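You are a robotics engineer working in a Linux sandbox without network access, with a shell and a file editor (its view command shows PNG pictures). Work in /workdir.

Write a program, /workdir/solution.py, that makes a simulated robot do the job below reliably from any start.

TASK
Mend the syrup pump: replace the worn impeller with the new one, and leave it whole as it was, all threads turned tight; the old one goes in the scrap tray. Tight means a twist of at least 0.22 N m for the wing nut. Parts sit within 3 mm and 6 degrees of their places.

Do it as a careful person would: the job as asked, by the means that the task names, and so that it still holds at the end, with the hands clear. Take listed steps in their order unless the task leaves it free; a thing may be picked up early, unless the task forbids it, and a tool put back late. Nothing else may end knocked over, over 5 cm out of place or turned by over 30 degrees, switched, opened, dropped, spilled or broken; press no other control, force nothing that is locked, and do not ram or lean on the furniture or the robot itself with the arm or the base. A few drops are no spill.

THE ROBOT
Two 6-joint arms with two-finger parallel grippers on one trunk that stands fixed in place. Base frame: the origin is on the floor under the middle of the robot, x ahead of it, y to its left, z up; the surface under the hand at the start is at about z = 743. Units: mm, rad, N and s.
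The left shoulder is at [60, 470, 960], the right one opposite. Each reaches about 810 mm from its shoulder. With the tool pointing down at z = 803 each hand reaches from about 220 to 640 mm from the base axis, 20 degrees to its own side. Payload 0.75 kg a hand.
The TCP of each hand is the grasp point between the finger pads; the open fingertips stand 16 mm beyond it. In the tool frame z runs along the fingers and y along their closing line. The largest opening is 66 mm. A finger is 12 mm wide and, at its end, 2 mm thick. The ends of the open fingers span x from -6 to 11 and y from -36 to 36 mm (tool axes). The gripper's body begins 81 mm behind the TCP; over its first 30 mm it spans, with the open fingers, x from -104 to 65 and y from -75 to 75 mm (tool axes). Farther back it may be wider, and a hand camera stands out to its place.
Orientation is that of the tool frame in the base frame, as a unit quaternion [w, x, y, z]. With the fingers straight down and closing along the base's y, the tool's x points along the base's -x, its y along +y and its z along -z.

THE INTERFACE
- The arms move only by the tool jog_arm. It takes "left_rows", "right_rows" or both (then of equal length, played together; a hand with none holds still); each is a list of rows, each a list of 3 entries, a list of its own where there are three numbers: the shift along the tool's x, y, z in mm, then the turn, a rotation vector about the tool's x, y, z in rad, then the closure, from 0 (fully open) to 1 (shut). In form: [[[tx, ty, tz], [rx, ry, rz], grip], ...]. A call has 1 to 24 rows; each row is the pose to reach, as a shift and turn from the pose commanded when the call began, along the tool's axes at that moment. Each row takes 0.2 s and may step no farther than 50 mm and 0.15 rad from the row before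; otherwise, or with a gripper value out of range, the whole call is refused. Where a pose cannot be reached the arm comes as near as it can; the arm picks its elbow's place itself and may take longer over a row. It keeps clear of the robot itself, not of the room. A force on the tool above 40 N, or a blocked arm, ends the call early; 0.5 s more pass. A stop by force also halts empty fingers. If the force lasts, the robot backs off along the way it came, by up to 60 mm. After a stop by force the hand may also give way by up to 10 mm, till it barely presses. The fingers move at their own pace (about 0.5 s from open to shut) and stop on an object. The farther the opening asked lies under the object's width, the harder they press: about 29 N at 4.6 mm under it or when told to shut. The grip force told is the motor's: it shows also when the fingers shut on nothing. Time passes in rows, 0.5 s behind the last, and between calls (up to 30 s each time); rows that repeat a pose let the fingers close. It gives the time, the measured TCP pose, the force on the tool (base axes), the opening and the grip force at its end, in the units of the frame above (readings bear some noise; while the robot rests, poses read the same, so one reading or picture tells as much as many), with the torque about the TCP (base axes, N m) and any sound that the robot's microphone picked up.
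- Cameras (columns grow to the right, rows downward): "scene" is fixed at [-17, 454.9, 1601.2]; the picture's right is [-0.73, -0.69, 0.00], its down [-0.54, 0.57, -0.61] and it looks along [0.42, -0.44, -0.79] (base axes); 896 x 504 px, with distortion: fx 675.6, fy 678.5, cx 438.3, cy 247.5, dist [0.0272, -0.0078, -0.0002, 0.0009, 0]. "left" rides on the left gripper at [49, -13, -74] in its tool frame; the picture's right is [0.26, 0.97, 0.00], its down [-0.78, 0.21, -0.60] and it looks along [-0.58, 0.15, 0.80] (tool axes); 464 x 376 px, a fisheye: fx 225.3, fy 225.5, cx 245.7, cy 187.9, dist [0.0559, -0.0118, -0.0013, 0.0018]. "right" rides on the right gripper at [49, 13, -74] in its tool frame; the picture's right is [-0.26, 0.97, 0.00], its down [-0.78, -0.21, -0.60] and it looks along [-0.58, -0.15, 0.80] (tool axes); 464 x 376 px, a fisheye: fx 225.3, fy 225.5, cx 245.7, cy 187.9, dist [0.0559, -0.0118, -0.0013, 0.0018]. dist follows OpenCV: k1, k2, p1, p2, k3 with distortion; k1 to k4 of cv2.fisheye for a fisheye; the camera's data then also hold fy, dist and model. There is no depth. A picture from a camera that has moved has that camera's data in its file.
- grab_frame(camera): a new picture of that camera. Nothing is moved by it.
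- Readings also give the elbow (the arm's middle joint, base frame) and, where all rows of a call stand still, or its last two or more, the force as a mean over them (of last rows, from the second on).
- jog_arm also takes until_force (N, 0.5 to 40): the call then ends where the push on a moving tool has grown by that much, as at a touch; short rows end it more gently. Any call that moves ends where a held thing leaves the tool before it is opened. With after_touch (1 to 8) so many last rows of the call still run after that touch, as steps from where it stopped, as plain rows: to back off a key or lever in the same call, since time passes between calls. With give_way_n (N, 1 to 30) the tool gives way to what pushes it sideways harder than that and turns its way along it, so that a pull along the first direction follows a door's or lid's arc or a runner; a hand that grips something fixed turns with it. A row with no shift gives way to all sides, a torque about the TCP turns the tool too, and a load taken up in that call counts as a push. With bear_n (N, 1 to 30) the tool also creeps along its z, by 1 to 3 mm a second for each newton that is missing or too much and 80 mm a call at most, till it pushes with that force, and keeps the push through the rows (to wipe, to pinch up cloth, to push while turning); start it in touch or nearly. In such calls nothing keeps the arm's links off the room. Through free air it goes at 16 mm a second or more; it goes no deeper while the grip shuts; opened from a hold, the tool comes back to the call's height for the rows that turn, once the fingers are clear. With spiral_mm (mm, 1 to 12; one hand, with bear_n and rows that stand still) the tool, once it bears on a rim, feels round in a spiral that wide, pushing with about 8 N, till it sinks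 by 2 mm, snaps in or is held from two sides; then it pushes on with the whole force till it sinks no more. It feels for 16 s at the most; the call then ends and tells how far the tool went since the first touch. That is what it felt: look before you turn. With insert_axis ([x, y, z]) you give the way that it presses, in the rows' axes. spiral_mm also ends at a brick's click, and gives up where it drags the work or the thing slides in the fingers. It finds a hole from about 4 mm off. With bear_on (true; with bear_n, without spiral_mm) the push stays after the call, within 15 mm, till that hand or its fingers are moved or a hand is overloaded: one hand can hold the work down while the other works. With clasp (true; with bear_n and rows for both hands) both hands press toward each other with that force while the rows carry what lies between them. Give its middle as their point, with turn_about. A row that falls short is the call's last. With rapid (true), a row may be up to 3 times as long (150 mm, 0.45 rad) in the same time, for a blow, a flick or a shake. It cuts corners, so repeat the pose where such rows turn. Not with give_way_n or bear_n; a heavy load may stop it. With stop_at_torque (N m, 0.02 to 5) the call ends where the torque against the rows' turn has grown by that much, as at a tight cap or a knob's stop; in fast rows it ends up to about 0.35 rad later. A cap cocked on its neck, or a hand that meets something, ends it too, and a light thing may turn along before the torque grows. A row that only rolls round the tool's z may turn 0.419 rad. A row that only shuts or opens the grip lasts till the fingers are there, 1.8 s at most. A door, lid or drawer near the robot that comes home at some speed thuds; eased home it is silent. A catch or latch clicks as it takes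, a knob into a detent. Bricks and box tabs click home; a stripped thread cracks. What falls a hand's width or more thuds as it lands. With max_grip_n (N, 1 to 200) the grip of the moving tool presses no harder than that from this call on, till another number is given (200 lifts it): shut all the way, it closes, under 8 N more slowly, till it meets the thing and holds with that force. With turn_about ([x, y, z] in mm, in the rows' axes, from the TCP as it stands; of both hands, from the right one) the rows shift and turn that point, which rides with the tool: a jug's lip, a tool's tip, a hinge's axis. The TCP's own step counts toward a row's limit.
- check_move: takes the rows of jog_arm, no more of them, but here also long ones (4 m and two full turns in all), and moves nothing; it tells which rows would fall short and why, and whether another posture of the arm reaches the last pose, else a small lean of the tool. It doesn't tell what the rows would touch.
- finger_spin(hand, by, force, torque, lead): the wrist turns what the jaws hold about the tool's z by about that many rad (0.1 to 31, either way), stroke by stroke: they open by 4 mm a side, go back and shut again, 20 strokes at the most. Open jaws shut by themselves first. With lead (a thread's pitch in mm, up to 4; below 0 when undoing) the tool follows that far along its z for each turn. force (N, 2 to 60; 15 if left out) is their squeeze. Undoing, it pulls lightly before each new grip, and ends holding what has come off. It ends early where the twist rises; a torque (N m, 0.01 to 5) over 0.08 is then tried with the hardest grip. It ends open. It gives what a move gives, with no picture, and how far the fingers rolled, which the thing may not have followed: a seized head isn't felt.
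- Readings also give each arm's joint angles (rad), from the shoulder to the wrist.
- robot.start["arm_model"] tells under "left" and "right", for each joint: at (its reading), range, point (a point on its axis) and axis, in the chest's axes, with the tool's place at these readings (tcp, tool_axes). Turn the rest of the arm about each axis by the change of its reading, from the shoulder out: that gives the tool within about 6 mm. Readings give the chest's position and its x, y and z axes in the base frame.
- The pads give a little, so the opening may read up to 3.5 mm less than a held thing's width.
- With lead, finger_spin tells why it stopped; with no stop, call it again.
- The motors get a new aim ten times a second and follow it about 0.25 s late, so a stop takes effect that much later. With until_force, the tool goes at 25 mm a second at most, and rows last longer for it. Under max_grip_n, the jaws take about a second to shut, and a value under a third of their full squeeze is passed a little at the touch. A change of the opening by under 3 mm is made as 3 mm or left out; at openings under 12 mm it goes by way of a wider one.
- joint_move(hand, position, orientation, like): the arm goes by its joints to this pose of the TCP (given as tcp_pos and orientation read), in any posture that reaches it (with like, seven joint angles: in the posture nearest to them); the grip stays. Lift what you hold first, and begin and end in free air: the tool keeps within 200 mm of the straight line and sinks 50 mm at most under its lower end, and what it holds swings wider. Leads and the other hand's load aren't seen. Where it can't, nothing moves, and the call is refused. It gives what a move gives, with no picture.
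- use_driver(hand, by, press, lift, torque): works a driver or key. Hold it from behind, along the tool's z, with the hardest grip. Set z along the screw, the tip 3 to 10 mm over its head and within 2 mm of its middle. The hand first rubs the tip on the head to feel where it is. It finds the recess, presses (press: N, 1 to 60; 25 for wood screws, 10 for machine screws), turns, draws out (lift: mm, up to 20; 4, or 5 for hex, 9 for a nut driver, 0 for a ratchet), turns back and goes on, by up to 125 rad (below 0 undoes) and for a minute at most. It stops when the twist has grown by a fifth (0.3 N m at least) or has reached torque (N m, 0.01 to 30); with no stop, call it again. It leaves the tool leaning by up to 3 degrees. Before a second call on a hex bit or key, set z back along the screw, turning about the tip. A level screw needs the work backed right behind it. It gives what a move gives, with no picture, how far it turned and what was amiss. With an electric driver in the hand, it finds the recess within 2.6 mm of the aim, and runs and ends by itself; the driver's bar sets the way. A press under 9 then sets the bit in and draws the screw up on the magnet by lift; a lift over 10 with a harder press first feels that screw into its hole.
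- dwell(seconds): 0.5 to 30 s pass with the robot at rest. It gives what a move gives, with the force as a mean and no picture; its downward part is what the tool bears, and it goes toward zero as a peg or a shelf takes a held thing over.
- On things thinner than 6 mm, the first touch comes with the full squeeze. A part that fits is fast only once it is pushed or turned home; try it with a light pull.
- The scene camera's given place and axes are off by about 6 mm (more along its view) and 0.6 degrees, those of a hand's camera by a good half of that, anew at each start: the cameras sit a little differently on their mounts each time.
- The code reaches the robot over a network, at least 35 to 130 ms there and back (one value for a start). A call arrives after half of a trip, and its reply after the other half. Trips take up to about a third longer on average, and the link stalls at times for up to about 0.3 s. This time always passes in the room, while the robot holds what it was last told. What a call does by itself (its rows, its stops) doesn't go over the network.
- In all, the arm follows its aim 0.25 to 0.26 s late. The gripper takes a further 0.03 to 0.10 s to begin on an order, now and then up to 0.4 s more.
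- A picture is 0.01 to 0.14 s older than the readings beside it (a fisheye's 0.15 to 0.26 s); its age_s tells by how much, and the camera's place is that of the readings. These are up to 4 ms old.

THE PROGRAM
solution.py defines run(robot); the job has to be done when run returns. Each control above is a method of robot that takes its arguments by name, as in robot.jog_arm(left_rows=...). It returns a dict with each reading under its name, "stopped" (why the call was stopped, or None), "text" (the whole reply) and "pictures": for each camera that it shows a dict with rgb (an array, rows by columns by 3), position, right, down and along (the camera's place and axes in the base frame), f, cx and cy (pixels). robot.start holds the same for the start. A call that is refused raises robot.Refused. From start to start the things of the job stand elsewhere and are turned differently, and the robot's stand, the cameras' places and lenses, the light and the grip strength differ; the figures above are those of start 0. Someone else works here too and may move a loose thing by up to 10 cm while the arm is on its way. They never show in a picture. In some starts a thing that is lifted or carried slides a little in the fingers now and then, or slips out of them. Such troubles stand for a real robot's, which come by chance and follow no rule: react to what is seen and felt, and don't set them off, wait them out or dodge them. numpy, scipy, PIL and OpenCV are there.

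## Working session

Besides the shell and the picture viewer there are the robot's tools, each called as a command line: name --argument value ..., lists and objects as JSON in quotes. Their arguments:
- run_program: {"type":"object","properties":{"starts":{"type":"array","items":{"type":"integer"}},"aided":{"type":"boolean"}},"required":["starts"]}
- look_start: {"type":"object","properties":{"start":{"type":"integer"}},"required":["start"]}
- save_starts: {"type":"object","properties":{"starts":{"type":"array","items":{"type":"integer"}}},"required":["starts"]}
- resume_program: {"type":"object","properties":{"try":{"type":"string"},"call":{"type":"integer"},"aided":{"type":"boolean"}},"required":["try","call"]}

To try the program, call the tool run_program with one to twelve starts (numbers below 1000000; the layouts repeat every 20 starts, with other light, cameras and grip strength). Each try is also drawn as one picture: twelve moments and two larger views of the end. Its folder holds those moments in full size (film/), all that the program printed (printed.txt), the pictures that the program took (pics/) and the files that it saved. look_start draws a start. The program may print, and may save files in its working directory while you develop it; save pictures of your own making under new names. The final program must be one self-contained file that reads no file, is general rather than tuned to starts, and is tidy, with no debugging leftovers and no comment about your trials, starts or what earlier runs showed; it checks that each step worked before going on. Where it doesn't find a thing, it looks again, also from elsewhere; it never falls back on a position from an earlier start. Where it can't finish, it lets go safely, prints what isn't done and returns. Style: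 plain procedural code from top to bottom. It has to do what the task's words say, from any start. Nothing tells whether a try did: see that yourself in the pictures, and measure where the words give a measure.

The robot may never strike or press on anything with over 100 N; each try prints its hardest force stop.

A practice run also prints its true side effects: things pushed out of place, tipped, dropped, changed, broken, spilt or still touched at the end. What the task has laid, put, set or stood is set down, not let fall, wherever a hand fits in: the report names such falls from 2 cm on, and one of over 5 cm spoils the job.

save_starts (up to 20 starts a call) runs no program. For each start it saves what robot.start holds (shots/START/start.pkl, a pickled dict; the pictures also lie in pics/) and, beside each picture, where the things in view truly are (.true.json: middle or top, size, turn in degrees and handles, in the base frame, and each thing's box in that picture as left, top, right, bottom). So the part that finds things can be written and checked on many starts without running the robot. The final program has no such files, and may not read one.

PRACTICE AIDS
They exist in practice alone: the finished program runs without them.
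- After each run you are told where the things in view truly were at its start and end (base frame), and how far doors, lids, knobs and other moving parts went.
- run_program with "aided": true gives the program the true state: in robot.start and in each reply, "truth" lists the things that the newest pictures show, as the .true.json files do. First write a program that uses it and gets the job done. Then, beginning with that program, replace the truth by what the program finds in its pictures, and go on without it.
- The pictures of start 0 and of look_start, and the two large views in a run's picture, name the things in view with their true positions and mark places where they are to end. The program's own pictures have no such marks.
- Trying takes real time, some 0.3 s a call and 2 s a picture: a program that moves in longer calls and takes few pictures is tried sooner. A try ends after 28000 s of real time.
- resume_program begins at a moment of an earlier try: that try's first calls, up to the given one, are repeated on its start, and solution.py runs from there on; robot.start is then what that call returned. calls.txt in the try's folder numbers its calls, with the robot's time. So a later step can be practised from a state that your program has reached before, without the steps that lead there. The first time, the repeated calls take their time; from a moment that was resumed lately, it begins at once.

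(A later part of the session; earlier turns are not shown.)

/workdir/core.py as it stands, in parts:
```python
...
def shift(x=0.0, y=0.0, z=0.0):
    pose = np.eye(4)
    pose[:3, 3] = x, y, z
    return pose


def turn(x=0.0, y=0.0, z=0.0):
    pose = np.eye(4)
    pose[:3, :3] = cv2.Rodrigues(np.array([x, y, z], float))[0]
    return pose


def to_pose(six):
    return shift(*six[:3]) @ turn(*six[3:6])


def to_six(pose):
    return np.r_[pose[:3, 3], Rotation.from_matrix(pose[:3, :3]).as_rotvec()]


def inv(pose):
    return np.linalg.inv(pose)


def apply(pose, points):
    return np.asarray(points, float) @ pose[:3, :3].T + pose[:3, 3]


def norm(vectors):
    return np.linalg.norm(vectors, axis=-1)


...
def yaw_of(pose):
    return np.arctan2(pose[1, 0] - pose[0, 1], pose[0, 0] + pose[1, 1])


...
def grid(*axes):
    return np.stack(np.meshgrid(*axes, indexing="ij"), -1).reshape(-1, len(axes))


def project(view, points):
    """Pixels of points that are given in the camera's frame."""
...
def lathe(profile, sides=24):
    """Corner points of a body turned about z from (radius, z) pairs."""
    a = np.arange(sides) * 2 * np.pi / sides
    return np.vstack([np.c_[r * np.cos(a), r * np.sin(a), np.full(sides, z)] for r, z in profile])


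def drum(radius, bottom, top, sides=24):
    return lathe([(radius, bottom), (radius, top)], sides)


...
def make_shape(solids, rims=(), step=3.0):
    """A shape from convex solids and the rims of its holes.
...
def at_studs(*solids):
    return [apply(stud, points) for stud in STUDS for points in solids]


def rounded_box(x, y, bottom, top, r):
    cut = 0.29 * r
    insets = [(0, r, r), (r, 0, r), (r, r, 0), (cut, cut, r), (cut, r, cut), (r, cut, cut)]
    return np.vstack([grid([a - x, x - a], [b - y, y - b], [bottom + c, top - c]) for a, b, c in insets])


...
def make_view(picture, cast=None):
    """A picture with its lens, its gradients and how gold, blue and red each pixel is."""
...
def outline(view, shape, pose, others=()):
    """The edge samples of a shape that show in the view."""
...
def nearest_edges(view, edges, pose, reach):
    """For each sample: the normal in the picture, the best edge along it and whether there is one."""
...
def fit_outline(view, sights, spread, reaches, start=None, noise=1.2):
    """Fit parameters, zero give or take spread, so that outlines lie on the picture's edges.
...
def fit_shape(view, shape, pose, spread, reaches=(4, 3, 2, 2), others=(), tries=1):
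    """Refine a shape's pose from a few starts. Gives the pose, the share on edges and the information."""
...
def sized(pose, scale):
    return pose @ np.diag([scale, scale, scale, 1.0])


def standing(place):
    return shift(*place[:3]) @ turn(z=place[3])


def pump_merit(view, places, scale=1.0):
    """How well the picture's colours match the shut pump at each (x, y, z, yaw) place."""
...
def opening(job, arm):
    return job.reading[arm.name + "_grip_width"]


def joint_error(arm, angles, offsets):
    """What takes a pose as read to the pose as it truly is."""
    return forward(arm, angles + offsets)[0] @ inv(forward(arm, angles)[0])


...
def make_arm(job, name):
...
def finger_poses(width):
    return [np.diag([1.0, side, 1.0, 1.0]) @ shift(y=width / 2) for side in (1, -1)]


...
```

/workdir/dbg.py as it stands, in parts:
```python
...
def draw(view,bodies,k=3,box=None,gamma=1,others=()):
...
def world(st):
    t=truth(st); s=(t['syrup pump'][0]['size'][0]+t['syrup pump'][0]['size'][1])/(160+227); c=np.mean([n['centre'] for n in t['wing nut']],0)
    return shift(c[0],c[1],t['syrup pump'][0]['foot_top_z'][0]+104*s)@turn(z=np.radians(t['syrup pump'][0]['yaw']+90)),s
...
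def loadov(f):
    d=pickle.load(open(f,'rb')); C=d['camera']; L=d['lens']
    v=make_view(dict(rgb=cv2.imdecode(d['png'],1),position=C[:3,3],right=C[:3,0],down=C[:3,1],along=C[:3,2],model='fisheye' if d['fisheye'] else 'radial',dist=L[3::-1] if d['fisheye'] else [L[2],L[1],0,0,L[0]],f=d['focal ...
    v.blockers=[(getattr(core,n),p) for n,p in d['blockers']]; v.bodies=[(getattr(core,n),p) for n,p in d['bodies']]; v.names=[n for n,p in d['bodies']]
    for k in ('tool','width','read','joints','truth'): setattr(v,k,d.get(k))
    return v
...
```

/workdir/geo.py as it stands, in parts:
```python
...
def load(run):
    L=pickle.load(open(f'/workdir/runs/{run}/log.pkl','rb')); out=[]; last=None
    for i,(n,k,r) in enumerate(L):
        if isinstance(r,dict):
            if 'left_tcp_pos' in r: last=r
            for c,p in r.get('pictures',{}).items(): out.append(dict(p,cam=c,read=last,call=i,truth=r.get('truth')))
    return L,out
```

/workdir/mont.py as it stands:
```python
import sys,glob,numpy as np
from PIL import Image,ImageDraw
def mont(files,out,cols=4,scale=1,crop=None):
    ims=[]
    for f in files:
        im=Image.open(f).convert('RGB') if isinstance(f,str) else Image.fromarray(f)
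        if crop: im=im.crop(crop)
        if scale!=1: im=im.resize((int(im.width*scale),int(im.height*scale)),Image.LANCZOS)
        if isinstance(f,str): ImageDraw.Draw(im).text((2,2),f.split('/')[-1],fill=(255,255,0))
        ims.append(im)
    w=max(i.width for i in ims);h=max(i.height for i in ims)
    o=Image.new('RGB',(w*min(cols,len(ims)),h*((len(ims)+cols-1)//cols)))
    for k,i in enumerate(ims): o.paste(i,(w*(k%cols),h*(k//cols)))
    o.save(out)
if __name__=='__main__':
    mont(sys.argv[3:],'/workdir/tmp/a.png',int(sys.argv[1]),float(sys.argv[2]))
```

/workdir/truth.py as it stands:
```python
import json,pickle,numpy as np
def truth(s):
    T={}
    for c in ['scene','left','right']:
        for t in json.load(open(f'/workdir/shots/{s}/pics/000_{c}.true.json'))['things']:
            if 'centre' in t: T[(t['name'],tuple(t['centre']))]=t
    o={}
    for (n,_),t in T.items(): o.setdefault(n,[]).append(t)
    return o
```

```bash
cd /workdir
python3 - <<'E'
from dbg import *
ims=[]
for c,(x,y),r in ((117,(250,162),50),(203,(250,162),50),(387,(352,85),60),(390,(352,78),36),(299,(398,100),50),(405,(138,50),50),(299,(248,168),50),(189,(245,172),50)):
    v=loadov(glob.glob('runs/006_start9/ov/%04d*'%c)[0]); im=v.rgb.astype(np.uint8)[y-r:y+r,x-r:x+r]
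    ims.append(cv2.resize((255*(im/255)**.7).astype(np.uint8),(400,400),interpolation=cv2.INTER_CUBIC))
mont(ims,'tmp/a.png',4)
E
```

```text
(no output)
```

View /workdir/tmp/a.png

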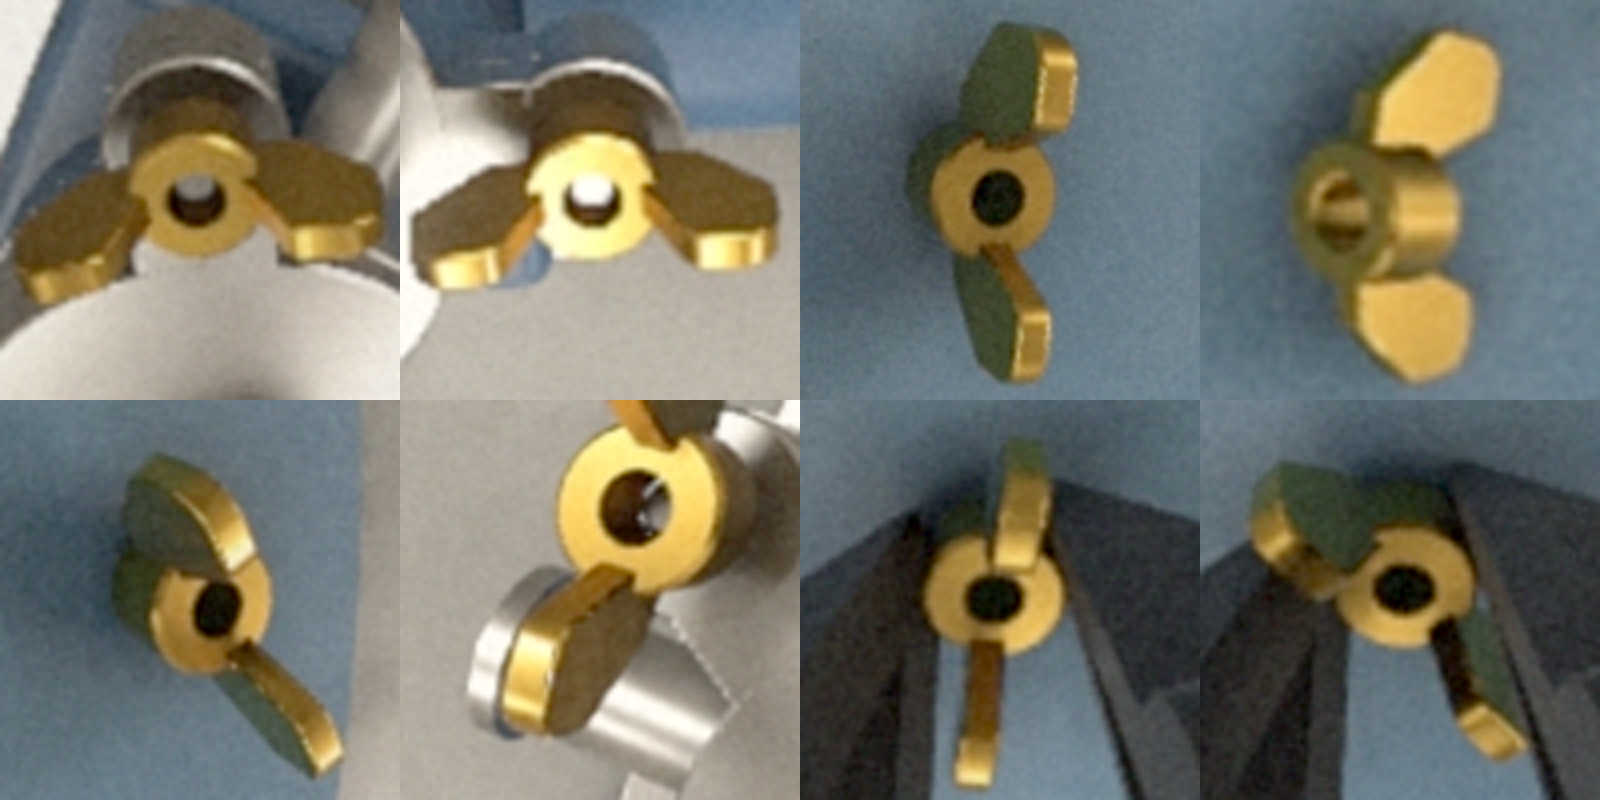

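```bash
cd /workdir && cat >> dbg.py <<'E'
def rectify(v,pose,xr,yr,k=12,gamma=.7,gs=5):
    X,Y=np.meshgrid(np.arange(xr[0],xr[1],1/k),np.arange(yr[1],yr[0],-1/k)); P=np.stack([X,Y,0*X],-1)
    im=(255*(cv2.remap(v.rgb,project(v,apply(inv(v.camera)@pose,P)).astype(np.float32),None,cv2.INTER_CUBIC).clip(0,255)/255)**gamma).astype(np.uint8)
    for x in range(int(np.ceil(xr[0]/gs))*gs,int(xr[1])+1,gs):
        for y in range(int(np.ceil(yr[0]/gs))*gs,int(yr[1])+1,gs): cv2.circle(im,(int((x-xr[0])*k),int((yr[1]-y)*k)),2 if x and y else 3,(0,255,255) if x and y else (255,0,255),-1)
    return im
def at(run,c,i=0): return loadov(sorted(glob.glob('/workdir/runs/%s/ov/%04d*'%(run,c)))[i])
E
python3 - <<'E'
from dbg import *
ims=[]
B=make_shape([drum(7,0,11)],[lathe([(3.1,11)],16)],1)
for c in (117,134,203,313):
    v=at('006_start9',c); pump=v.bodies[0][1]; n=v.bodies[1][1]
    n2,sh,_=fit_shape(v,B,n,[.1,.1,2,.001,.001,.001],tries=6); print(sh,to_six(inv(pump)@n),to_six(inv(pump)@n2))
    side=np.sign(apply(inv(n2),v.camera[:3,3])[1])
    ims.append(rectify(v,n2@shift(y=1.5*side)@turn(x=np.pi/2),(-22,22),(-3,25)))
    ims.append(rectify(v,n2@shift(z=11),(-22,22),(-14,14)))
mont(ims[:6],'tmp/a.png',2)
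print([ (n['size'],n['yaw'],n['foot_top_z']) for n in truth(9)['wing nut']],world(9)[1])
E
```

```text
0.5024393566904747 [-30.09  52.     2.73   0.     0.    -2.7 ] [-30.08  52.     2.53   0.     0.    -2.7 ]
0.5244580773619135 [-29.9   51.98   4.25  -0.     0.    -2.53] [-29.89  51.98   4.55  -0.     0.    -2.53]
0.11226057949519037 [60.   -0.01  5.18  0.    0.    0.07] [60.   -0.01  4.91  0.    0.    0.07]
0.45091191496255845 [-30.   -52.12   1.06   0.     0.    -1.56] [-30.   -52.12   1.61   0.     0.    -1.56]
[([39.0, 15.0, 22.0], -150.0, [846.0, 868.0]), ([39.0, 15.0, 22.0], 43.0, [846.0, 868.0]), ([39.0, 15.0, 22.0], 94.0, [846.0, 868.0])] 1.0232558139534884
```

View /workdir/tmp/a.png

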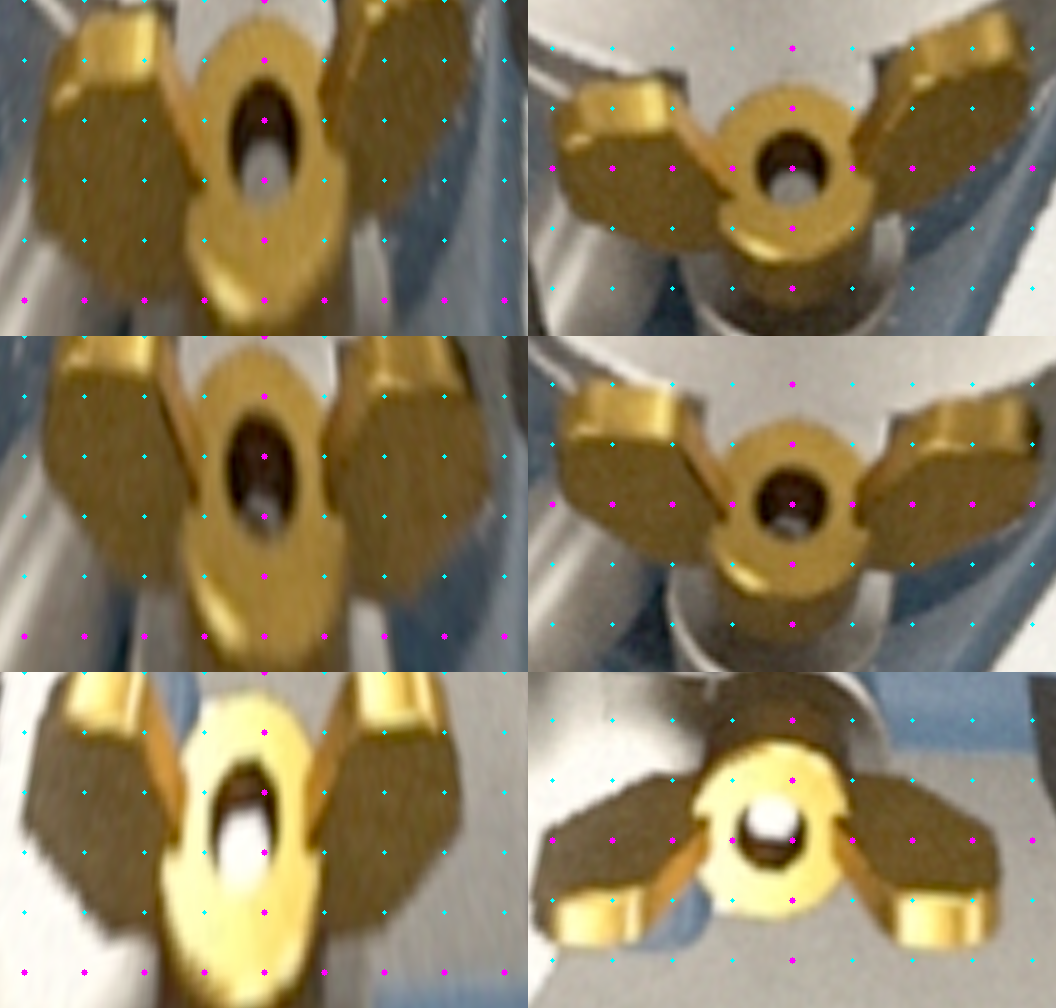

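```bash
cd /workdir && cat > refine.py <<'E'
from dbg import *
def score(v,shape,pose,others=()):
    e=outline(v,shape,pose,others)
    if not len(e): return 0
    n,q,ok=nearest_edges(v,e,pose,2.5); uv=project(v,apply(inv(v.camera)@pose,e[:,:3]))
    return np.mean(ok*np.exp(-(norm(uv-q)/1.1)**2))
def refine(build,P,views,spread,steps=(1,.6,.3,.2),free=None):
    for st in steps:
        sh=build(P)
        for v in views: v.pose,v.share,_=fit_shape(v,sh,v.pose,spread,others=getattr(v,'others',()),tries=6)
        f=lambda P:(lambda sh:np.mean([score(v,sh,v.pose,getattr(v,'others',())) for v in views]))(build(P))
        best=f(P)
        for k in free or P:
            for d in (st,-st):
                moved=False
                while True:
                    Q={**P,k:round(P[k]+d,2)}; s=f(Q)
                    if s<=best: break
                    P,best,moved=Q,s,True
                if moved: break
        print(st,round(best,3),np.round([v.share for v in views],2),flush=True)
    print(P); return P
E
cat > t2.py <<'E'
from refine import *
P=dict(r=6.5,rb=6.8,h=11,b=2.9,t=1.5,z0=3,x1=11.5,z1=3.5,x2=18.3,z2=12.5,x3=17.3,z3=19,x4=15.5,z4=21,x5=9,z5=20.5,x6=5.3)
def build(p):
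    W=np.array([(x,y,z) for y in(-p['t'],p['t']) for x,z in [(5,p['z0']),(p['x6'],10)]+[(p['x%d'%i],p['z%d'%i]) for i in range(1,6)]])
    return make_shape([lathe([(p['rb'],0),(p['r'],p['h'])]),W,W*[-1,1,1]],[lathe([(p['b'],p['h'])],16)],1.0)
V=[];sh=build(P)
for c in (108,117,134,155,174,195,197,203,226,247,313,326,346,368):
    v=at('006_start9',c)
    if len(v.bodies)<2: continue
    v.others=[v.bodies[0]]
    v.pose=max((fit_shape(v,sh,v.bodies[1][1]@turn(z=a),[1,1,2,.01,.01,.15],tries=4) for a in np.arange(0,3.1,.3)),key=lambda f:f[1])[0]; V.append(v)
P=refine(build,P,V,[.5,.5,1,.003,.003,.05],free=[k for k in P if k!='h'])
ims=[]
for v in V:
    u=project(v,apply(inv(v.camera)@v.pose,[0,0,11])); print(to_six(inv(v.bodies[0][1])@v.pose)[[0,1,2,5]],end=' ')
    ims.append(draw(v,[(build(P),v.pose)],4,(u[0]-50,u[1]-40,u[0]+50,u[1]+40),.7))
mont(ims[:12],'tmp/a.png',4)
E
time python3 t2.py
```

```text
1 0.586 [0.53 0.54 0.52 0.51 0.38 0.5  0.54 0.42 0.48 0.49 0.52 0.46 0.54]
0.6 0.602 [0.56 0.57 0.61 0.6  0.36 0.52 0.56 0.44 0.51 0.62 0.6  0.59 0.64]
0.3 0.618 [0.56 0.56 0.61 0.6  0.36 0.52 0.59 0.45 0.52 0.62 0.62 0.61 0.65]
0.2 0.649 [0.61 0.59 0.59 0.59 0.42 0.6  0.61 0.5  0.55 0.61 0.61 0.6  0.61]
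{'r': 6.8, 'rb': 6.8, 'h': 11, 'b': 3.0, 't': 1.7, 'z0': 3.2, 'x1': 11.6, 'z1': 3.7, 'x2': 18.3, 'z2': 13.3, 'x3': 17.3, 'z3': 20, 'x4': 16.2, 'z4': 21, 'x5': 9, 'z5': 21.4, 'x6': 4.6}
[-30.04  53.07   6.01  -2.53] [-30.44  52.99   4.55  -2.52] [-30.5   53.21   7.3    0.57] [-30.31  52.88   7.89   0.54] [60.07 -0.37  1.67 -3.09] [60.65  1.    4.38  0.03] [58.3   0.34  5.23 -3.08] [60.83  0.76  5.39  1.76] [60.72  1.26  7.4   1.43] [-31.33 -52.01   4.39  -1.59] [-32.43 -51.99   4.44  -1.63] [-32.32 -52.11   6.19  -1.65] [-31.19 -51.99   8.82  -1.73] 
real	0m13.561s
user	0m13.293s
sys	0m0.320s
```

View /workdir/tmp/a.png

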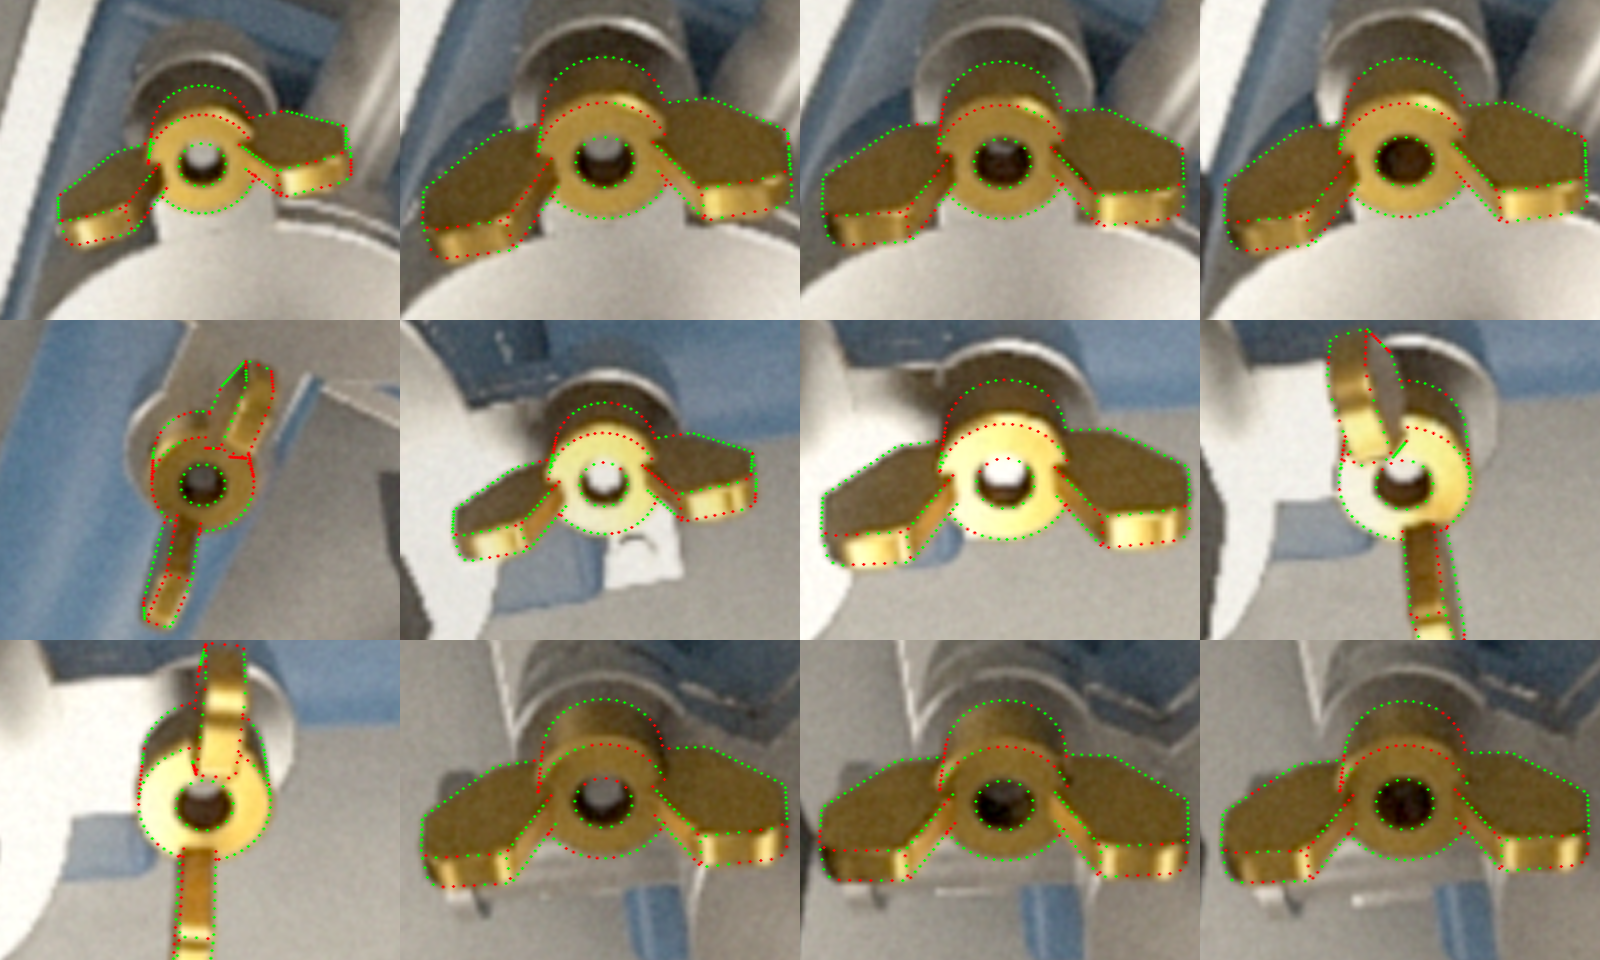

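```bash
cd /workdir && python3 - <<'E'
s=open('t2.py').read()
s=s.replace(s[s.index('P=dict'):s.index('def build')],"P=dict(r=6.7,rb=7.3,c=1,h=10.6,b=3.1,t=1.75,z0=2.6,x1=12,z1=3.1,x2=19,z2=13,x3=18,z3=20,x4=16.8,z4=21.2,x5=9.4,z5=21.5,x6=5)\n")
s=s.replace("[(p['rb'],0),(p['r'],p['h'])]","[(p['rb'],0),(p['rb'],p['h']-p['c']),(p['r'],p['h'])]").replace("k!='h'","k not in('x2','z5')").replace("free=","steps=(.6,.4,.3,.2,.2),free=")
open('t2.py','w').write(s)
E
python3 t2.py
```

```text
0.6 0.679 [0.62 0.65 0.65 0.65 0.53 0.6  0.67 0.6  0.61 0.7  0.69 0.69 0.68]
0.4 0.685 [0.62 0.66 0.66 0.65 0.54 0.6  0.66 0.61 0.62 0.7  0.69 0.69 0.67]
0.3 0.688 [0.64 0.66 0.66 0.66 0.55 0.61 0.68 0.61 0.62 0.69 0.71 0.7  0.68]
0.2 0.688 [0.63 0.67 0.65 0.64 0.54 0.63 0.68 0.61 0.62 0.7  0.7  0.7  0.67]
0.2 0.688 [0.63 0.68 0.66 0.64 0.54 0.62 0.69 0.61 0.62 0.7  0.71 0.7  0.67]
{'r': 6.7, 'rb': 7.3, 'c': 1, 'h': 10.6, 'b': 3.1, 't': 1.75, 'z0': 1.5, 'x1': 12, 'z1': 3.1, 'x2': 19, 'z2': 12.6, 'x3': 18, 'z3': 19.7, 'x4': 16.1, 'z4': 21.2, 'x5': 9.4, 'z5': 21.5, 'x6': 5}
[-29.31  51.41   2.6    0.62] [-29.67  51.31   2.11  -2.52] [-29.67  51.64   4.73   0.57] [-29.75  51.34   5.56  -2.6 ] [60.27 -0.25  1.81  0.04] [60.27 -0.77  0.91 -3.11] [58.27 -1.54  2.63  0.06] [60.47 -0.8   3.29 -1.39] [60.55 -0.81  4.59  1.42] [-29.53 -52.19   1.78   1.56] [-30.64 -52.23   2.1    1.51] [-30.54 -52.34   3.66  -1.64] [-29.49 -52.2    6.27  -1.73] 
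```

```bash
cd /workdir && cat > t3.py <<'E'
from refine import *
V=[]
for st in (0,3,16,19):
    L=pickle.load(open(f'runs/003_start{st}/log.pkl','rb')); W,s=world(st); r0=L[0][-1]; job=SimpleNamespace(reading=r0); arms={n:make_arm(job,n) for n in SIDE}; got=[]
    for e in L[1:]:
        r=e[-1]
        if 'left_tcp_pos' in r: job.reading=r
        for n,p in (r.get('pictures') or {}).items():
            if n=='scene': continue
            v=make_view(p); d=norm(v.camera[:3,3]-W[:3,3])
            if d>240: continue
            v.blockers=[(FINGER_BULK,v.camera@inv(arms[n].given_mount)@q) for q in finger_poses(opening(job,arms[n])-5)]
            near=np.arange(-48,49,4); places=grid(near,near,[-12,0,12],np.arange(-.2,.21,.05))+np.r_[W[:3,3],yaw_of(W)]
            v.pose,v.share,_=fit_shape(v,SHUT_PUMP,sized(standing(places[pump_merit(v,places,s).argmax()]),s),[2,2,6,.05,.05,.03],(8,6,4,3,2),tries=20)
            if v.share>.42: got.append(v)
    print(st,len(got)); V+=got[::max(1,len(got)//5)][:5]
for c in (106,108,195,197,203,305,393,395,397,399):
    v=at('006_start9',c); v.pose=v.bodies[0][1] if v.bodies else None
    if v.pose is not None: V.append(v)
for v in V:
    for k in('gold','blue','red','bodies'): vars(v).pop(k,None)
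pickle.dump(V,open('tmp/pumpviews.pkl','wb')); print(len(V))
mont([draw(v,[(SHUT_PUMP,v.pose)],2,(40,0,440,280),.8) for v in V[::3][:9]],'tmp/a.png',3,.7)
E
time python3 t3.py
```

```text
0 27
3 28
16 30
19 28
30
real	0m49.021s
user	0m47.929s
sys	0m1.428s
```

View /workdir/tmp/a.png

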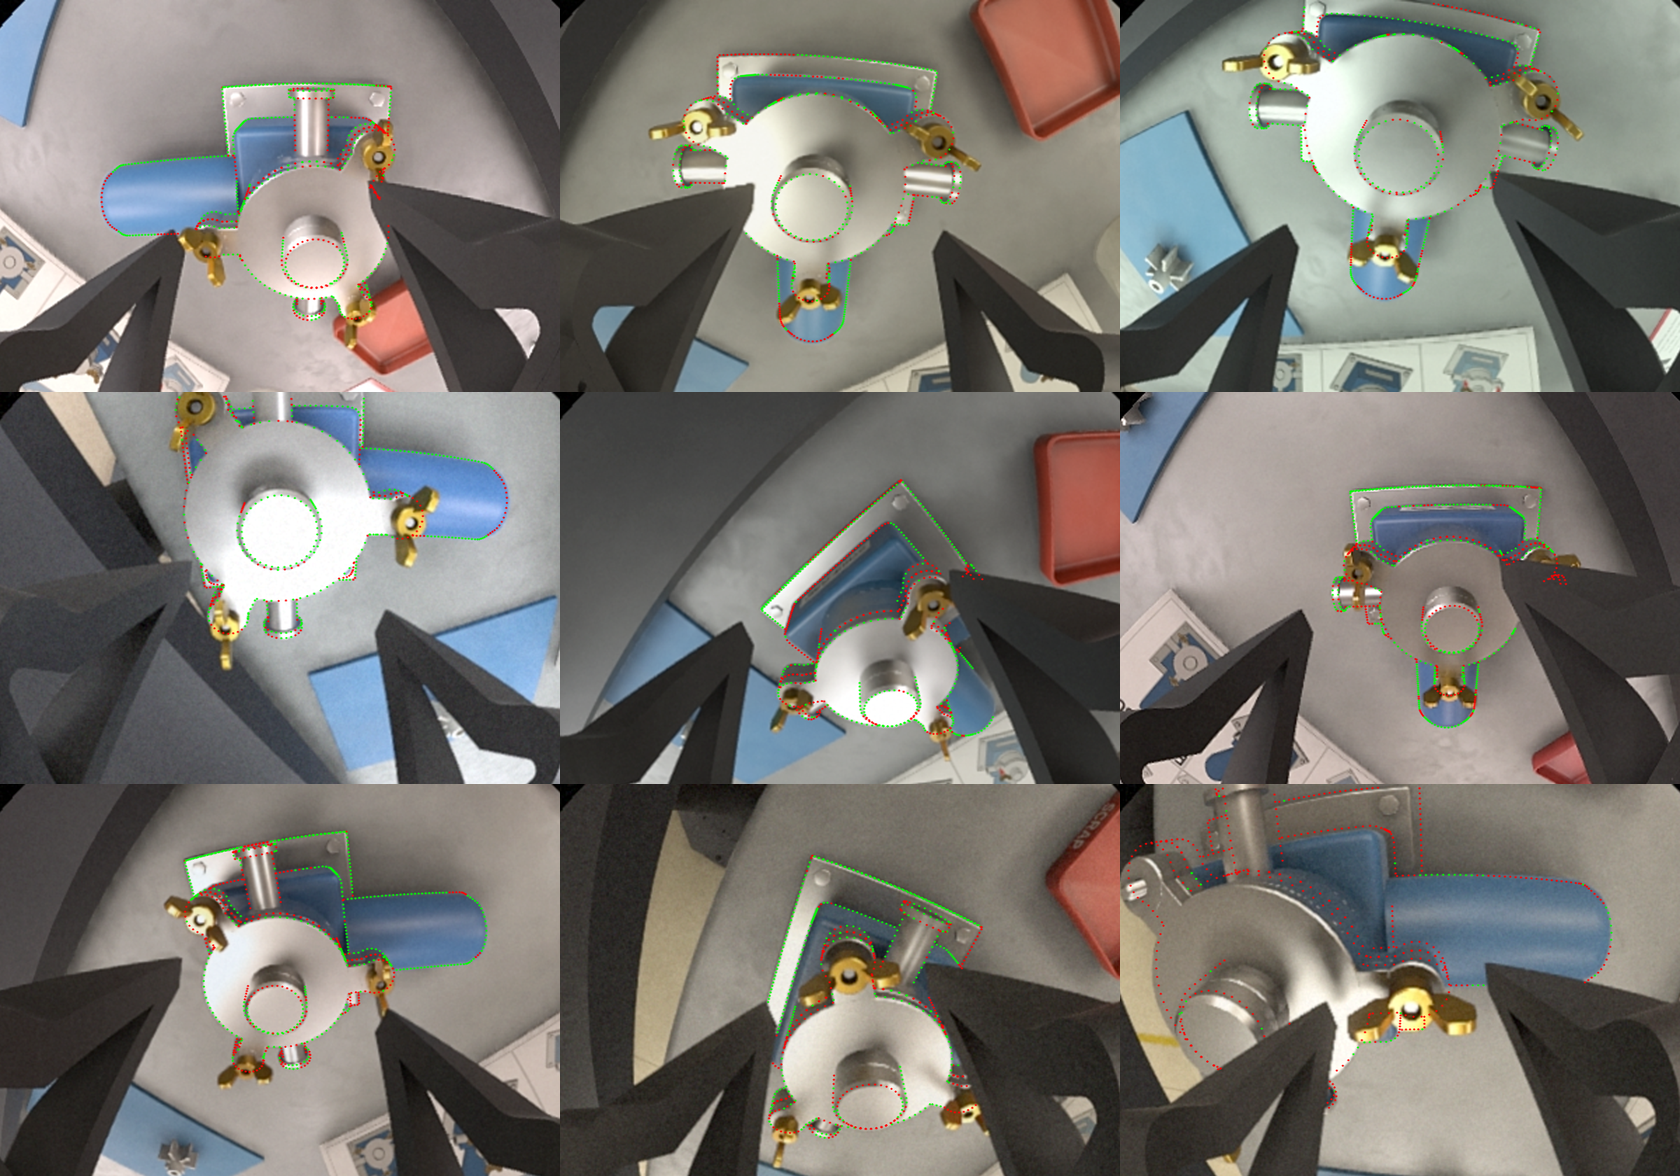

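```bash
cd /workdir && cat > t4.py <<'E'
from refine import *
job=pickle.load(open('runs/005_start9/ck_102.pkl','rb')); R=job.arms[1]; rnd=np.random.default_rng(0)
for c in (106,108,117,134,155,174,195,197,203,226,247,273,305,307,313,326,346,368,393,395,397,399,405):
    v=at('006_start9',c); T=joint_error(R,v.joints,R.offsets)@v.read; v.camera=T@R.mount; v.blockers=[(FINGER_BULK,T@p) for p in finger_poses(v.width-1)]
    f=lambda x:T@inv(to_pose(x))@inv(T)@job.pump; sp=np.array([2,2,2,.01,.01,.03]); S=[(outline(v,SHUT_PUMP,job.pump),f)]
    x,sh,_=max((fit_outline(v,S,sp,(6,4,3,2,2),rnd.normal(0,sp)*(k>0)) for k in range(10)),key=lambda f:f[1])
    print(c,round(sh,2),x[:3],np.degrees(x[3:]),v.joints[5],v.width)
E
python3 t4.py
cat > t5.py <<'E'
from refine import *
V=pickle.load(open('tmp/pumpviews.pkl','rb'))
BAR=make_shape(at_studs(drum(7.5,0,12)),step=50)
for v in V:
    v.pose,v.share,_=fit_shape(v,SHUT_PUMP,v.pose,[2,2,2,.01,.01,.03],(6,4,3,2),tries=10); v.others=[(BAR,v.pose)]
V=[v for v in V if v.share>.4][::1]
P=dict(gx=50,gy=55,gt=-44,gr=6,mz=-73,mr=30,ml=152,me=162,mer=24,px=65,py=80,pt=-99,hr=44,oz=-29,orr=9.5,ol=76,oe=80,of=12.5,lb=-18,lr=11,lw=9,hlr=11,hlw=9,cr=44,cc=.8,kr=17,kc=22,kt=24,ktr=15,kw=15.5)
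def build(p):
    p=SimpleNamespace(**p)
    B=[rounded_box(p.gx,p.gy,-98,p.gt,p.gr),apply(shift(z=p.mz)@turn(y=np.pi/2),lathe([(p.mr,p.gx-1),(p.mr,p.ml),(p.mer,p.me)],40)),grid([-p.px,p.px],[-p.py,p.py],[-104,p.pt]),drum(p.hr,p.gt,-8,72),
       *[apply(shift(z=p.oz)@turn(x=np.pi/2),drum(*o)) for o in((p.orr,-p.ol,p.ol),(p.of,p.ol,p.oe),(p.of,-p.oe,-p.ol))],*at_studs(drum(p.hlr,p.lb,-8),grid([-20,0],[-p.hlw,p.hlw],[p.lb,-8])),
       drum(p.cr,-8,0,72),lathe([(p.kr,0),(p.kr,p.kc),(p.ktr,p.kt)],36),*at_studs(drum(p.lr,-8,0),grid([-20,0],[-p.lw,p.lw],[-8,0]))]
    return make_shape(B,[lathe([(p.kw,p.kt)],36)])
refine(build,P,V,[1,1,1,.005,.005,.005],steps=(.8,.5,.3),free=[k for k in P if k not in('cc','ktr')])
E
time python3 t5.py
```

```text
106 0.5 [ 0.8   1.3  -0.82] [ 0.01 -0.03 -0.04] -0.01 51.9
108 0.58 [0.8  0.13 0.98] [-0.    0.04 -0.08] 1.854 51.9
117 0.56 [ 0.76 -0.37  1.56] [0.04 0.13 0.24] 1.778 51.9
134 0.55 [ 0.78 -0.35  1.57] [-0.01 -0.06 -1.72] 1.756 50.5
155 0.57 [0.73 1.56 0.11] [-0.24  0.04  0.82] 1.805 50.5
174 0.6 [-0.09 -4.09  1.02] [-0.19  0.08  1.65] -1.365 37.1
195 0.64 [ 0.01 -0.37 -1.55] [ 0.51 -0.14  1.53] -0.017 51.6
197 0.55 [1.06 2.12 0.6 ] [-0.68 -0.22  1.07] 2.136 51.6
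203 0.53 [0.45 1.78 1.19] [-0.64 -0.22  1.75] 2.018 51.6
226 0.56 [0.04 2.19 1.3 ] [-0.29 -0.32  1.89] 2.044 49.6
247 0.5 [0.78 2.09 0.78] [-0.57 -0.31  1.39] 2.018 50.2
273 0.5 [0.93 2.3  1.49] [-0.2  -0.06  1.64] 2.019 50.2
305 0.57 [-0.03  1.24 -1.85] [ 0.01 -0.3   1.59] -0.017 52.2
307 0.55 [-1.08  2.6   0.17] [0.16 0.5  1.13] 0.77 52.2
313 0.54 [ 0.03  1.5  -0.32] [0.01 0.42 1.6 ] 0.567 52.2
326 0.57 [0.92 2.07 0.3 ] [ 0.04 -0.25 -0.24] 0.552 50.2
346 0.59 [-0.57  2.02 -0.56] [-0.01  0.36  1.63] 0.572 50.2
368 0.55 [-0.77  2.02 -0.39] [0.02 0.3  1.6 ] 0.548 50.2
393 0.56 [-2.04  1.87  0.69] [-0.14 -0.47  2.04] 1.527 60.0
395 0.58 [-0.44 -1.42  1.62] [0.57 0.75 2.09] -1.564 60.0
397 0.54 [-1.07  2.46  0.96] [-0.13 -0.48  0.79] -0.049 60.0
399 0.53 [ 0.48 -0.05  0.91] [-0.01  0.18  1.48] -0.021 60.0
405 0.5 [-0.91 -0.21  1.72] [ 0.25 -0.29  1.32] -0.031 34.2
0.8 0.635 [0.54 0.66 0.58 0.56 0.55 0.51 0.56 0.6  0.53 0.58 0.57 0.61 0.52 0.59 0.56 0.57 0.63 0.54 0.54 0.55 0.49 0.58 0.63 0.55 0.54 0.56 0.52 0.53 0.55 0.51]
0.5 0.664 [0.58 0.72 0.61 0.59 0.63 0.57 0.61 0.6  0.56 0.61 0.61 0.65 0.57 0.6  0.54 0.6  0.66 0.57 0.54 0.59 0.54 0.59 0.7  0.62 0.58 0.58 0.56 0.62 0.56 0.55]
0.3 0.674 [0.62 0.76 0.63 0.63 0.65 0.59 0.65 0.62 0.58 0.66 0.64 0.68 0.6  0.63 0.6  0.62 0.72 0.6  0.58 0.61 0.55 0.64 0.69 0.64 0.64 0.58 0.59 0.63 0.57 0.58]
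{'gx': 50.3, 'gy': 55, 'gt': -48.1, 'gr': 5.2, 'mz': -73, 'mr': 30, 'ml': 151.0, 'me': 163.3, 'mer': 24.8, 'px': 64.7, 'py': 80, 'pt': -99.2, 'hr': 43.7, 'oz': -29, 'orr': 9.5, 'ol': 76, 'oe': 80.3, 'of': 12.5, 'lb': -19.0, 'lr': 11.3, 'lw': 9.3, 'hlr': 10.7, 'hlw': 8.5, 'cr': 44, 'cc': 0.8, 'kr': 17, 'kc': 23.3, 'kt': 24.5, 'ktr': 15, 'kw': 15.0}
real	1m18.625s
user	1m16.949s
sys	0m1.664s
```

```bash
cd /workdir
python3 - <<'E'
from dbg import *
import json
from PIL import Image
ims=[]
for st in range(20):
    t=truth(st); W,s=world(st); f=lambda n:(' '.join('%4.0f'%c for c in t[n][0]['centre'][:2]) if n in t else '    -    ')
    tr=[x for x in t['scrap tray'] if 'centre' in x][0]['centre']
    print('%2d pump %4.0f %4.0f yaw %4.0f s %.2f | tray %4.0f %4.0f | Lp %3.0f Rp %3.0f Rt %3.0f | board'%(st,*W[:2,3],np.degrees(yaw_of(W)),s,*tr[:2],norm(W[:2,3]-[60,470]),norm(W[:2,3]-[60,-470]),norm(np.array(tr[:2])-[60,-470])),f('spares board'),'| imp',f('new impeller'),'| drip',f('drip insert'),'| leaf',f('pump leaflet'),'|',[k for k in t if k not in('syrup pump','new impeller','pump cover','wing nut','scrap tray','spares board','pump leaflet','drip insert')])
print(truth(9)['drip insert'])
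mont([sorted(glob.glob(f'shots/{st}/pics/*scene.png'))[0] for st in (9,17,5,12)],'tmp/a.png',2,.85)
E
```

```text
 0 pump  350   66 yaw  -45 s 1.05 | tray  399  278 | Lp 497 Rp 610 Rt 821 | board     -     | imp  403 -369 | drip  267  508 | leaf     -     | ['deli cup']
 1 pump  255 -199 yaw   -8 s 0.95 | tray  393  133 | Lp 697 Rp 333 Rt 689 | board  347 -439 | imp  380 -456 | drip     -     | leaf  681 -236 | []
 2 pump  344 -139 yaw  -34 s 0.99 | tray  419   96 | Lp 672 Rp 437 Rt 670 | board  364 -517 | imp  469 -484 | drip  359  321 | leaf  698 -299 | []
 3 pump  281  -40 yaw  -25 s 1.03 | tray  495  141 | Lp 556 Rp 483 Rt 750 | board  360 -353 | imp  358 -368 | drip  367  439 | leaf  663 -195 | []
 4 pump  342  -67 yaw   35 s 0.97 | tray  453  285 | Lp 607 Rp 492 Rt 851 | board     -     | imp  415 -428 | drip  335  469 | leaf     -     | ['deli cup']
 5 pump  318 -186 yaw   13 s 1.00 | tray  361  161 | Lp 704 Rp 384 Rt 699 | board  391 -502 | imp  296 -416 | drip  222  347 | leaf  686 -135 | ['deli cup']
 6 pump  344 -163 yaw  -29 s 1.03 | tray  472  147 | Lp 694 Rp 418 Rt 742 | board     -     | imp  500 -397 | drip  304  367 | leaf     -     | []
 7 pump  312 -160 yaw   28 s 1.06 | tray  411  187 | Lp 678 Rp 400 Rt 745 | board     -     | imp  338 -493 | drip  290  405 | leaf  628 -120 | ['deli cup']
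 8 pump  376 -184 yaw   11 s 1.04 | tray  497  105 | Lp 727 Rp 426 Rt 722 | board     -     | imp  440 -535 | drip  361  325 | leaf     -     | []
 9 pump  340 -130 yaw    5 s 1.02 | tray  488   65 | Lp 662 Rp 440 Rt 685 | board  406 -523 | imp  457 -437 | drip  378  310 | leaf  744 -302 | []
10 pump  351 -197 yaw   16 s 1.07 | tray  482  102 | Lp 728 Rp 399 Rt 711 | board     -     | imp  449 -413 | drip     -     | leaf     -     | []
11 pump  373 -137 yaw   23 s 0.97 | tray  421  126 | Lp 683 Rp 457 Rt 697 | board  332 -512 | imp  273 -428 | drip  360  349 | leaf  680 -252 | []
12 pump  364 -141 yaw  -61 s 0.98 | tray  428   70 | Lp 683 Rp 447 Rt 653 | board     -     | imp  431 -503 | drip  372  310 | leaf     -     | []
13 pump  281 -230 yaw  -25 s 0.99 | tray  515   13 | Lp 734 Rp 326 Rt 664 | board  349 -567 | imp  356 -638 | drip  343  305 | leaf  692 -316 | []
14 pump  374  -60 yaw   14 s 1.00 | tray  428  162 | Lp 616 Rp 516 Rt 731 | board  412 -302 | imp  503 -293 | drip  292  414 | leaf  752 -147 | ['deli cup']
15 pump  302 -131 yaw  -36 s 1.05 | tray  445   79 | Lp 648 Rp 417 Rt 671 | board     -     | imp  314 -487 | drip  357  319 | leaf     -     | ['deli cup']
16 pump  308  -82 yaw    2 s 1.01 | tray  352  133 | Lp 606 Rp 460 Rt 670 | board  284 -331 | imp  310 -363 | drip  274  410 | leaf  659 -201 | ['deli cup']
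17 pump  365   87 yaw  -19 s 0.96 | tray  450  300 | Lp 490 Rp 635 Rt 863 | board  445 -304 | imp  432 -194 | drip  294  517 | leaf  758    7 | []
18 pump  310 -109 yaw  -19 s 0.97 | tray  430  217 | Lp 631 Rp 439 Rt 780 | board  417 -383 | imp  373 -352 | drip  276  430 | leaf     -     | ['deli cup']
19 pump  306  -11 yaw   52 s 0.94 | tray  313  322 | Lp 540 Rp 521 Rt 831 | board  348 -368 | imp  409 -337 | drip     -     | leaf  671   13 | []
[{'name': 'drip insert', 'centre': [378.0, 310.0, 752.0], 'size': [21.0, 21.0, 25.0], 'yaw': -86.0, 'tilt': 0, 'foot_top_z': [739.0, 764.0]}]
```

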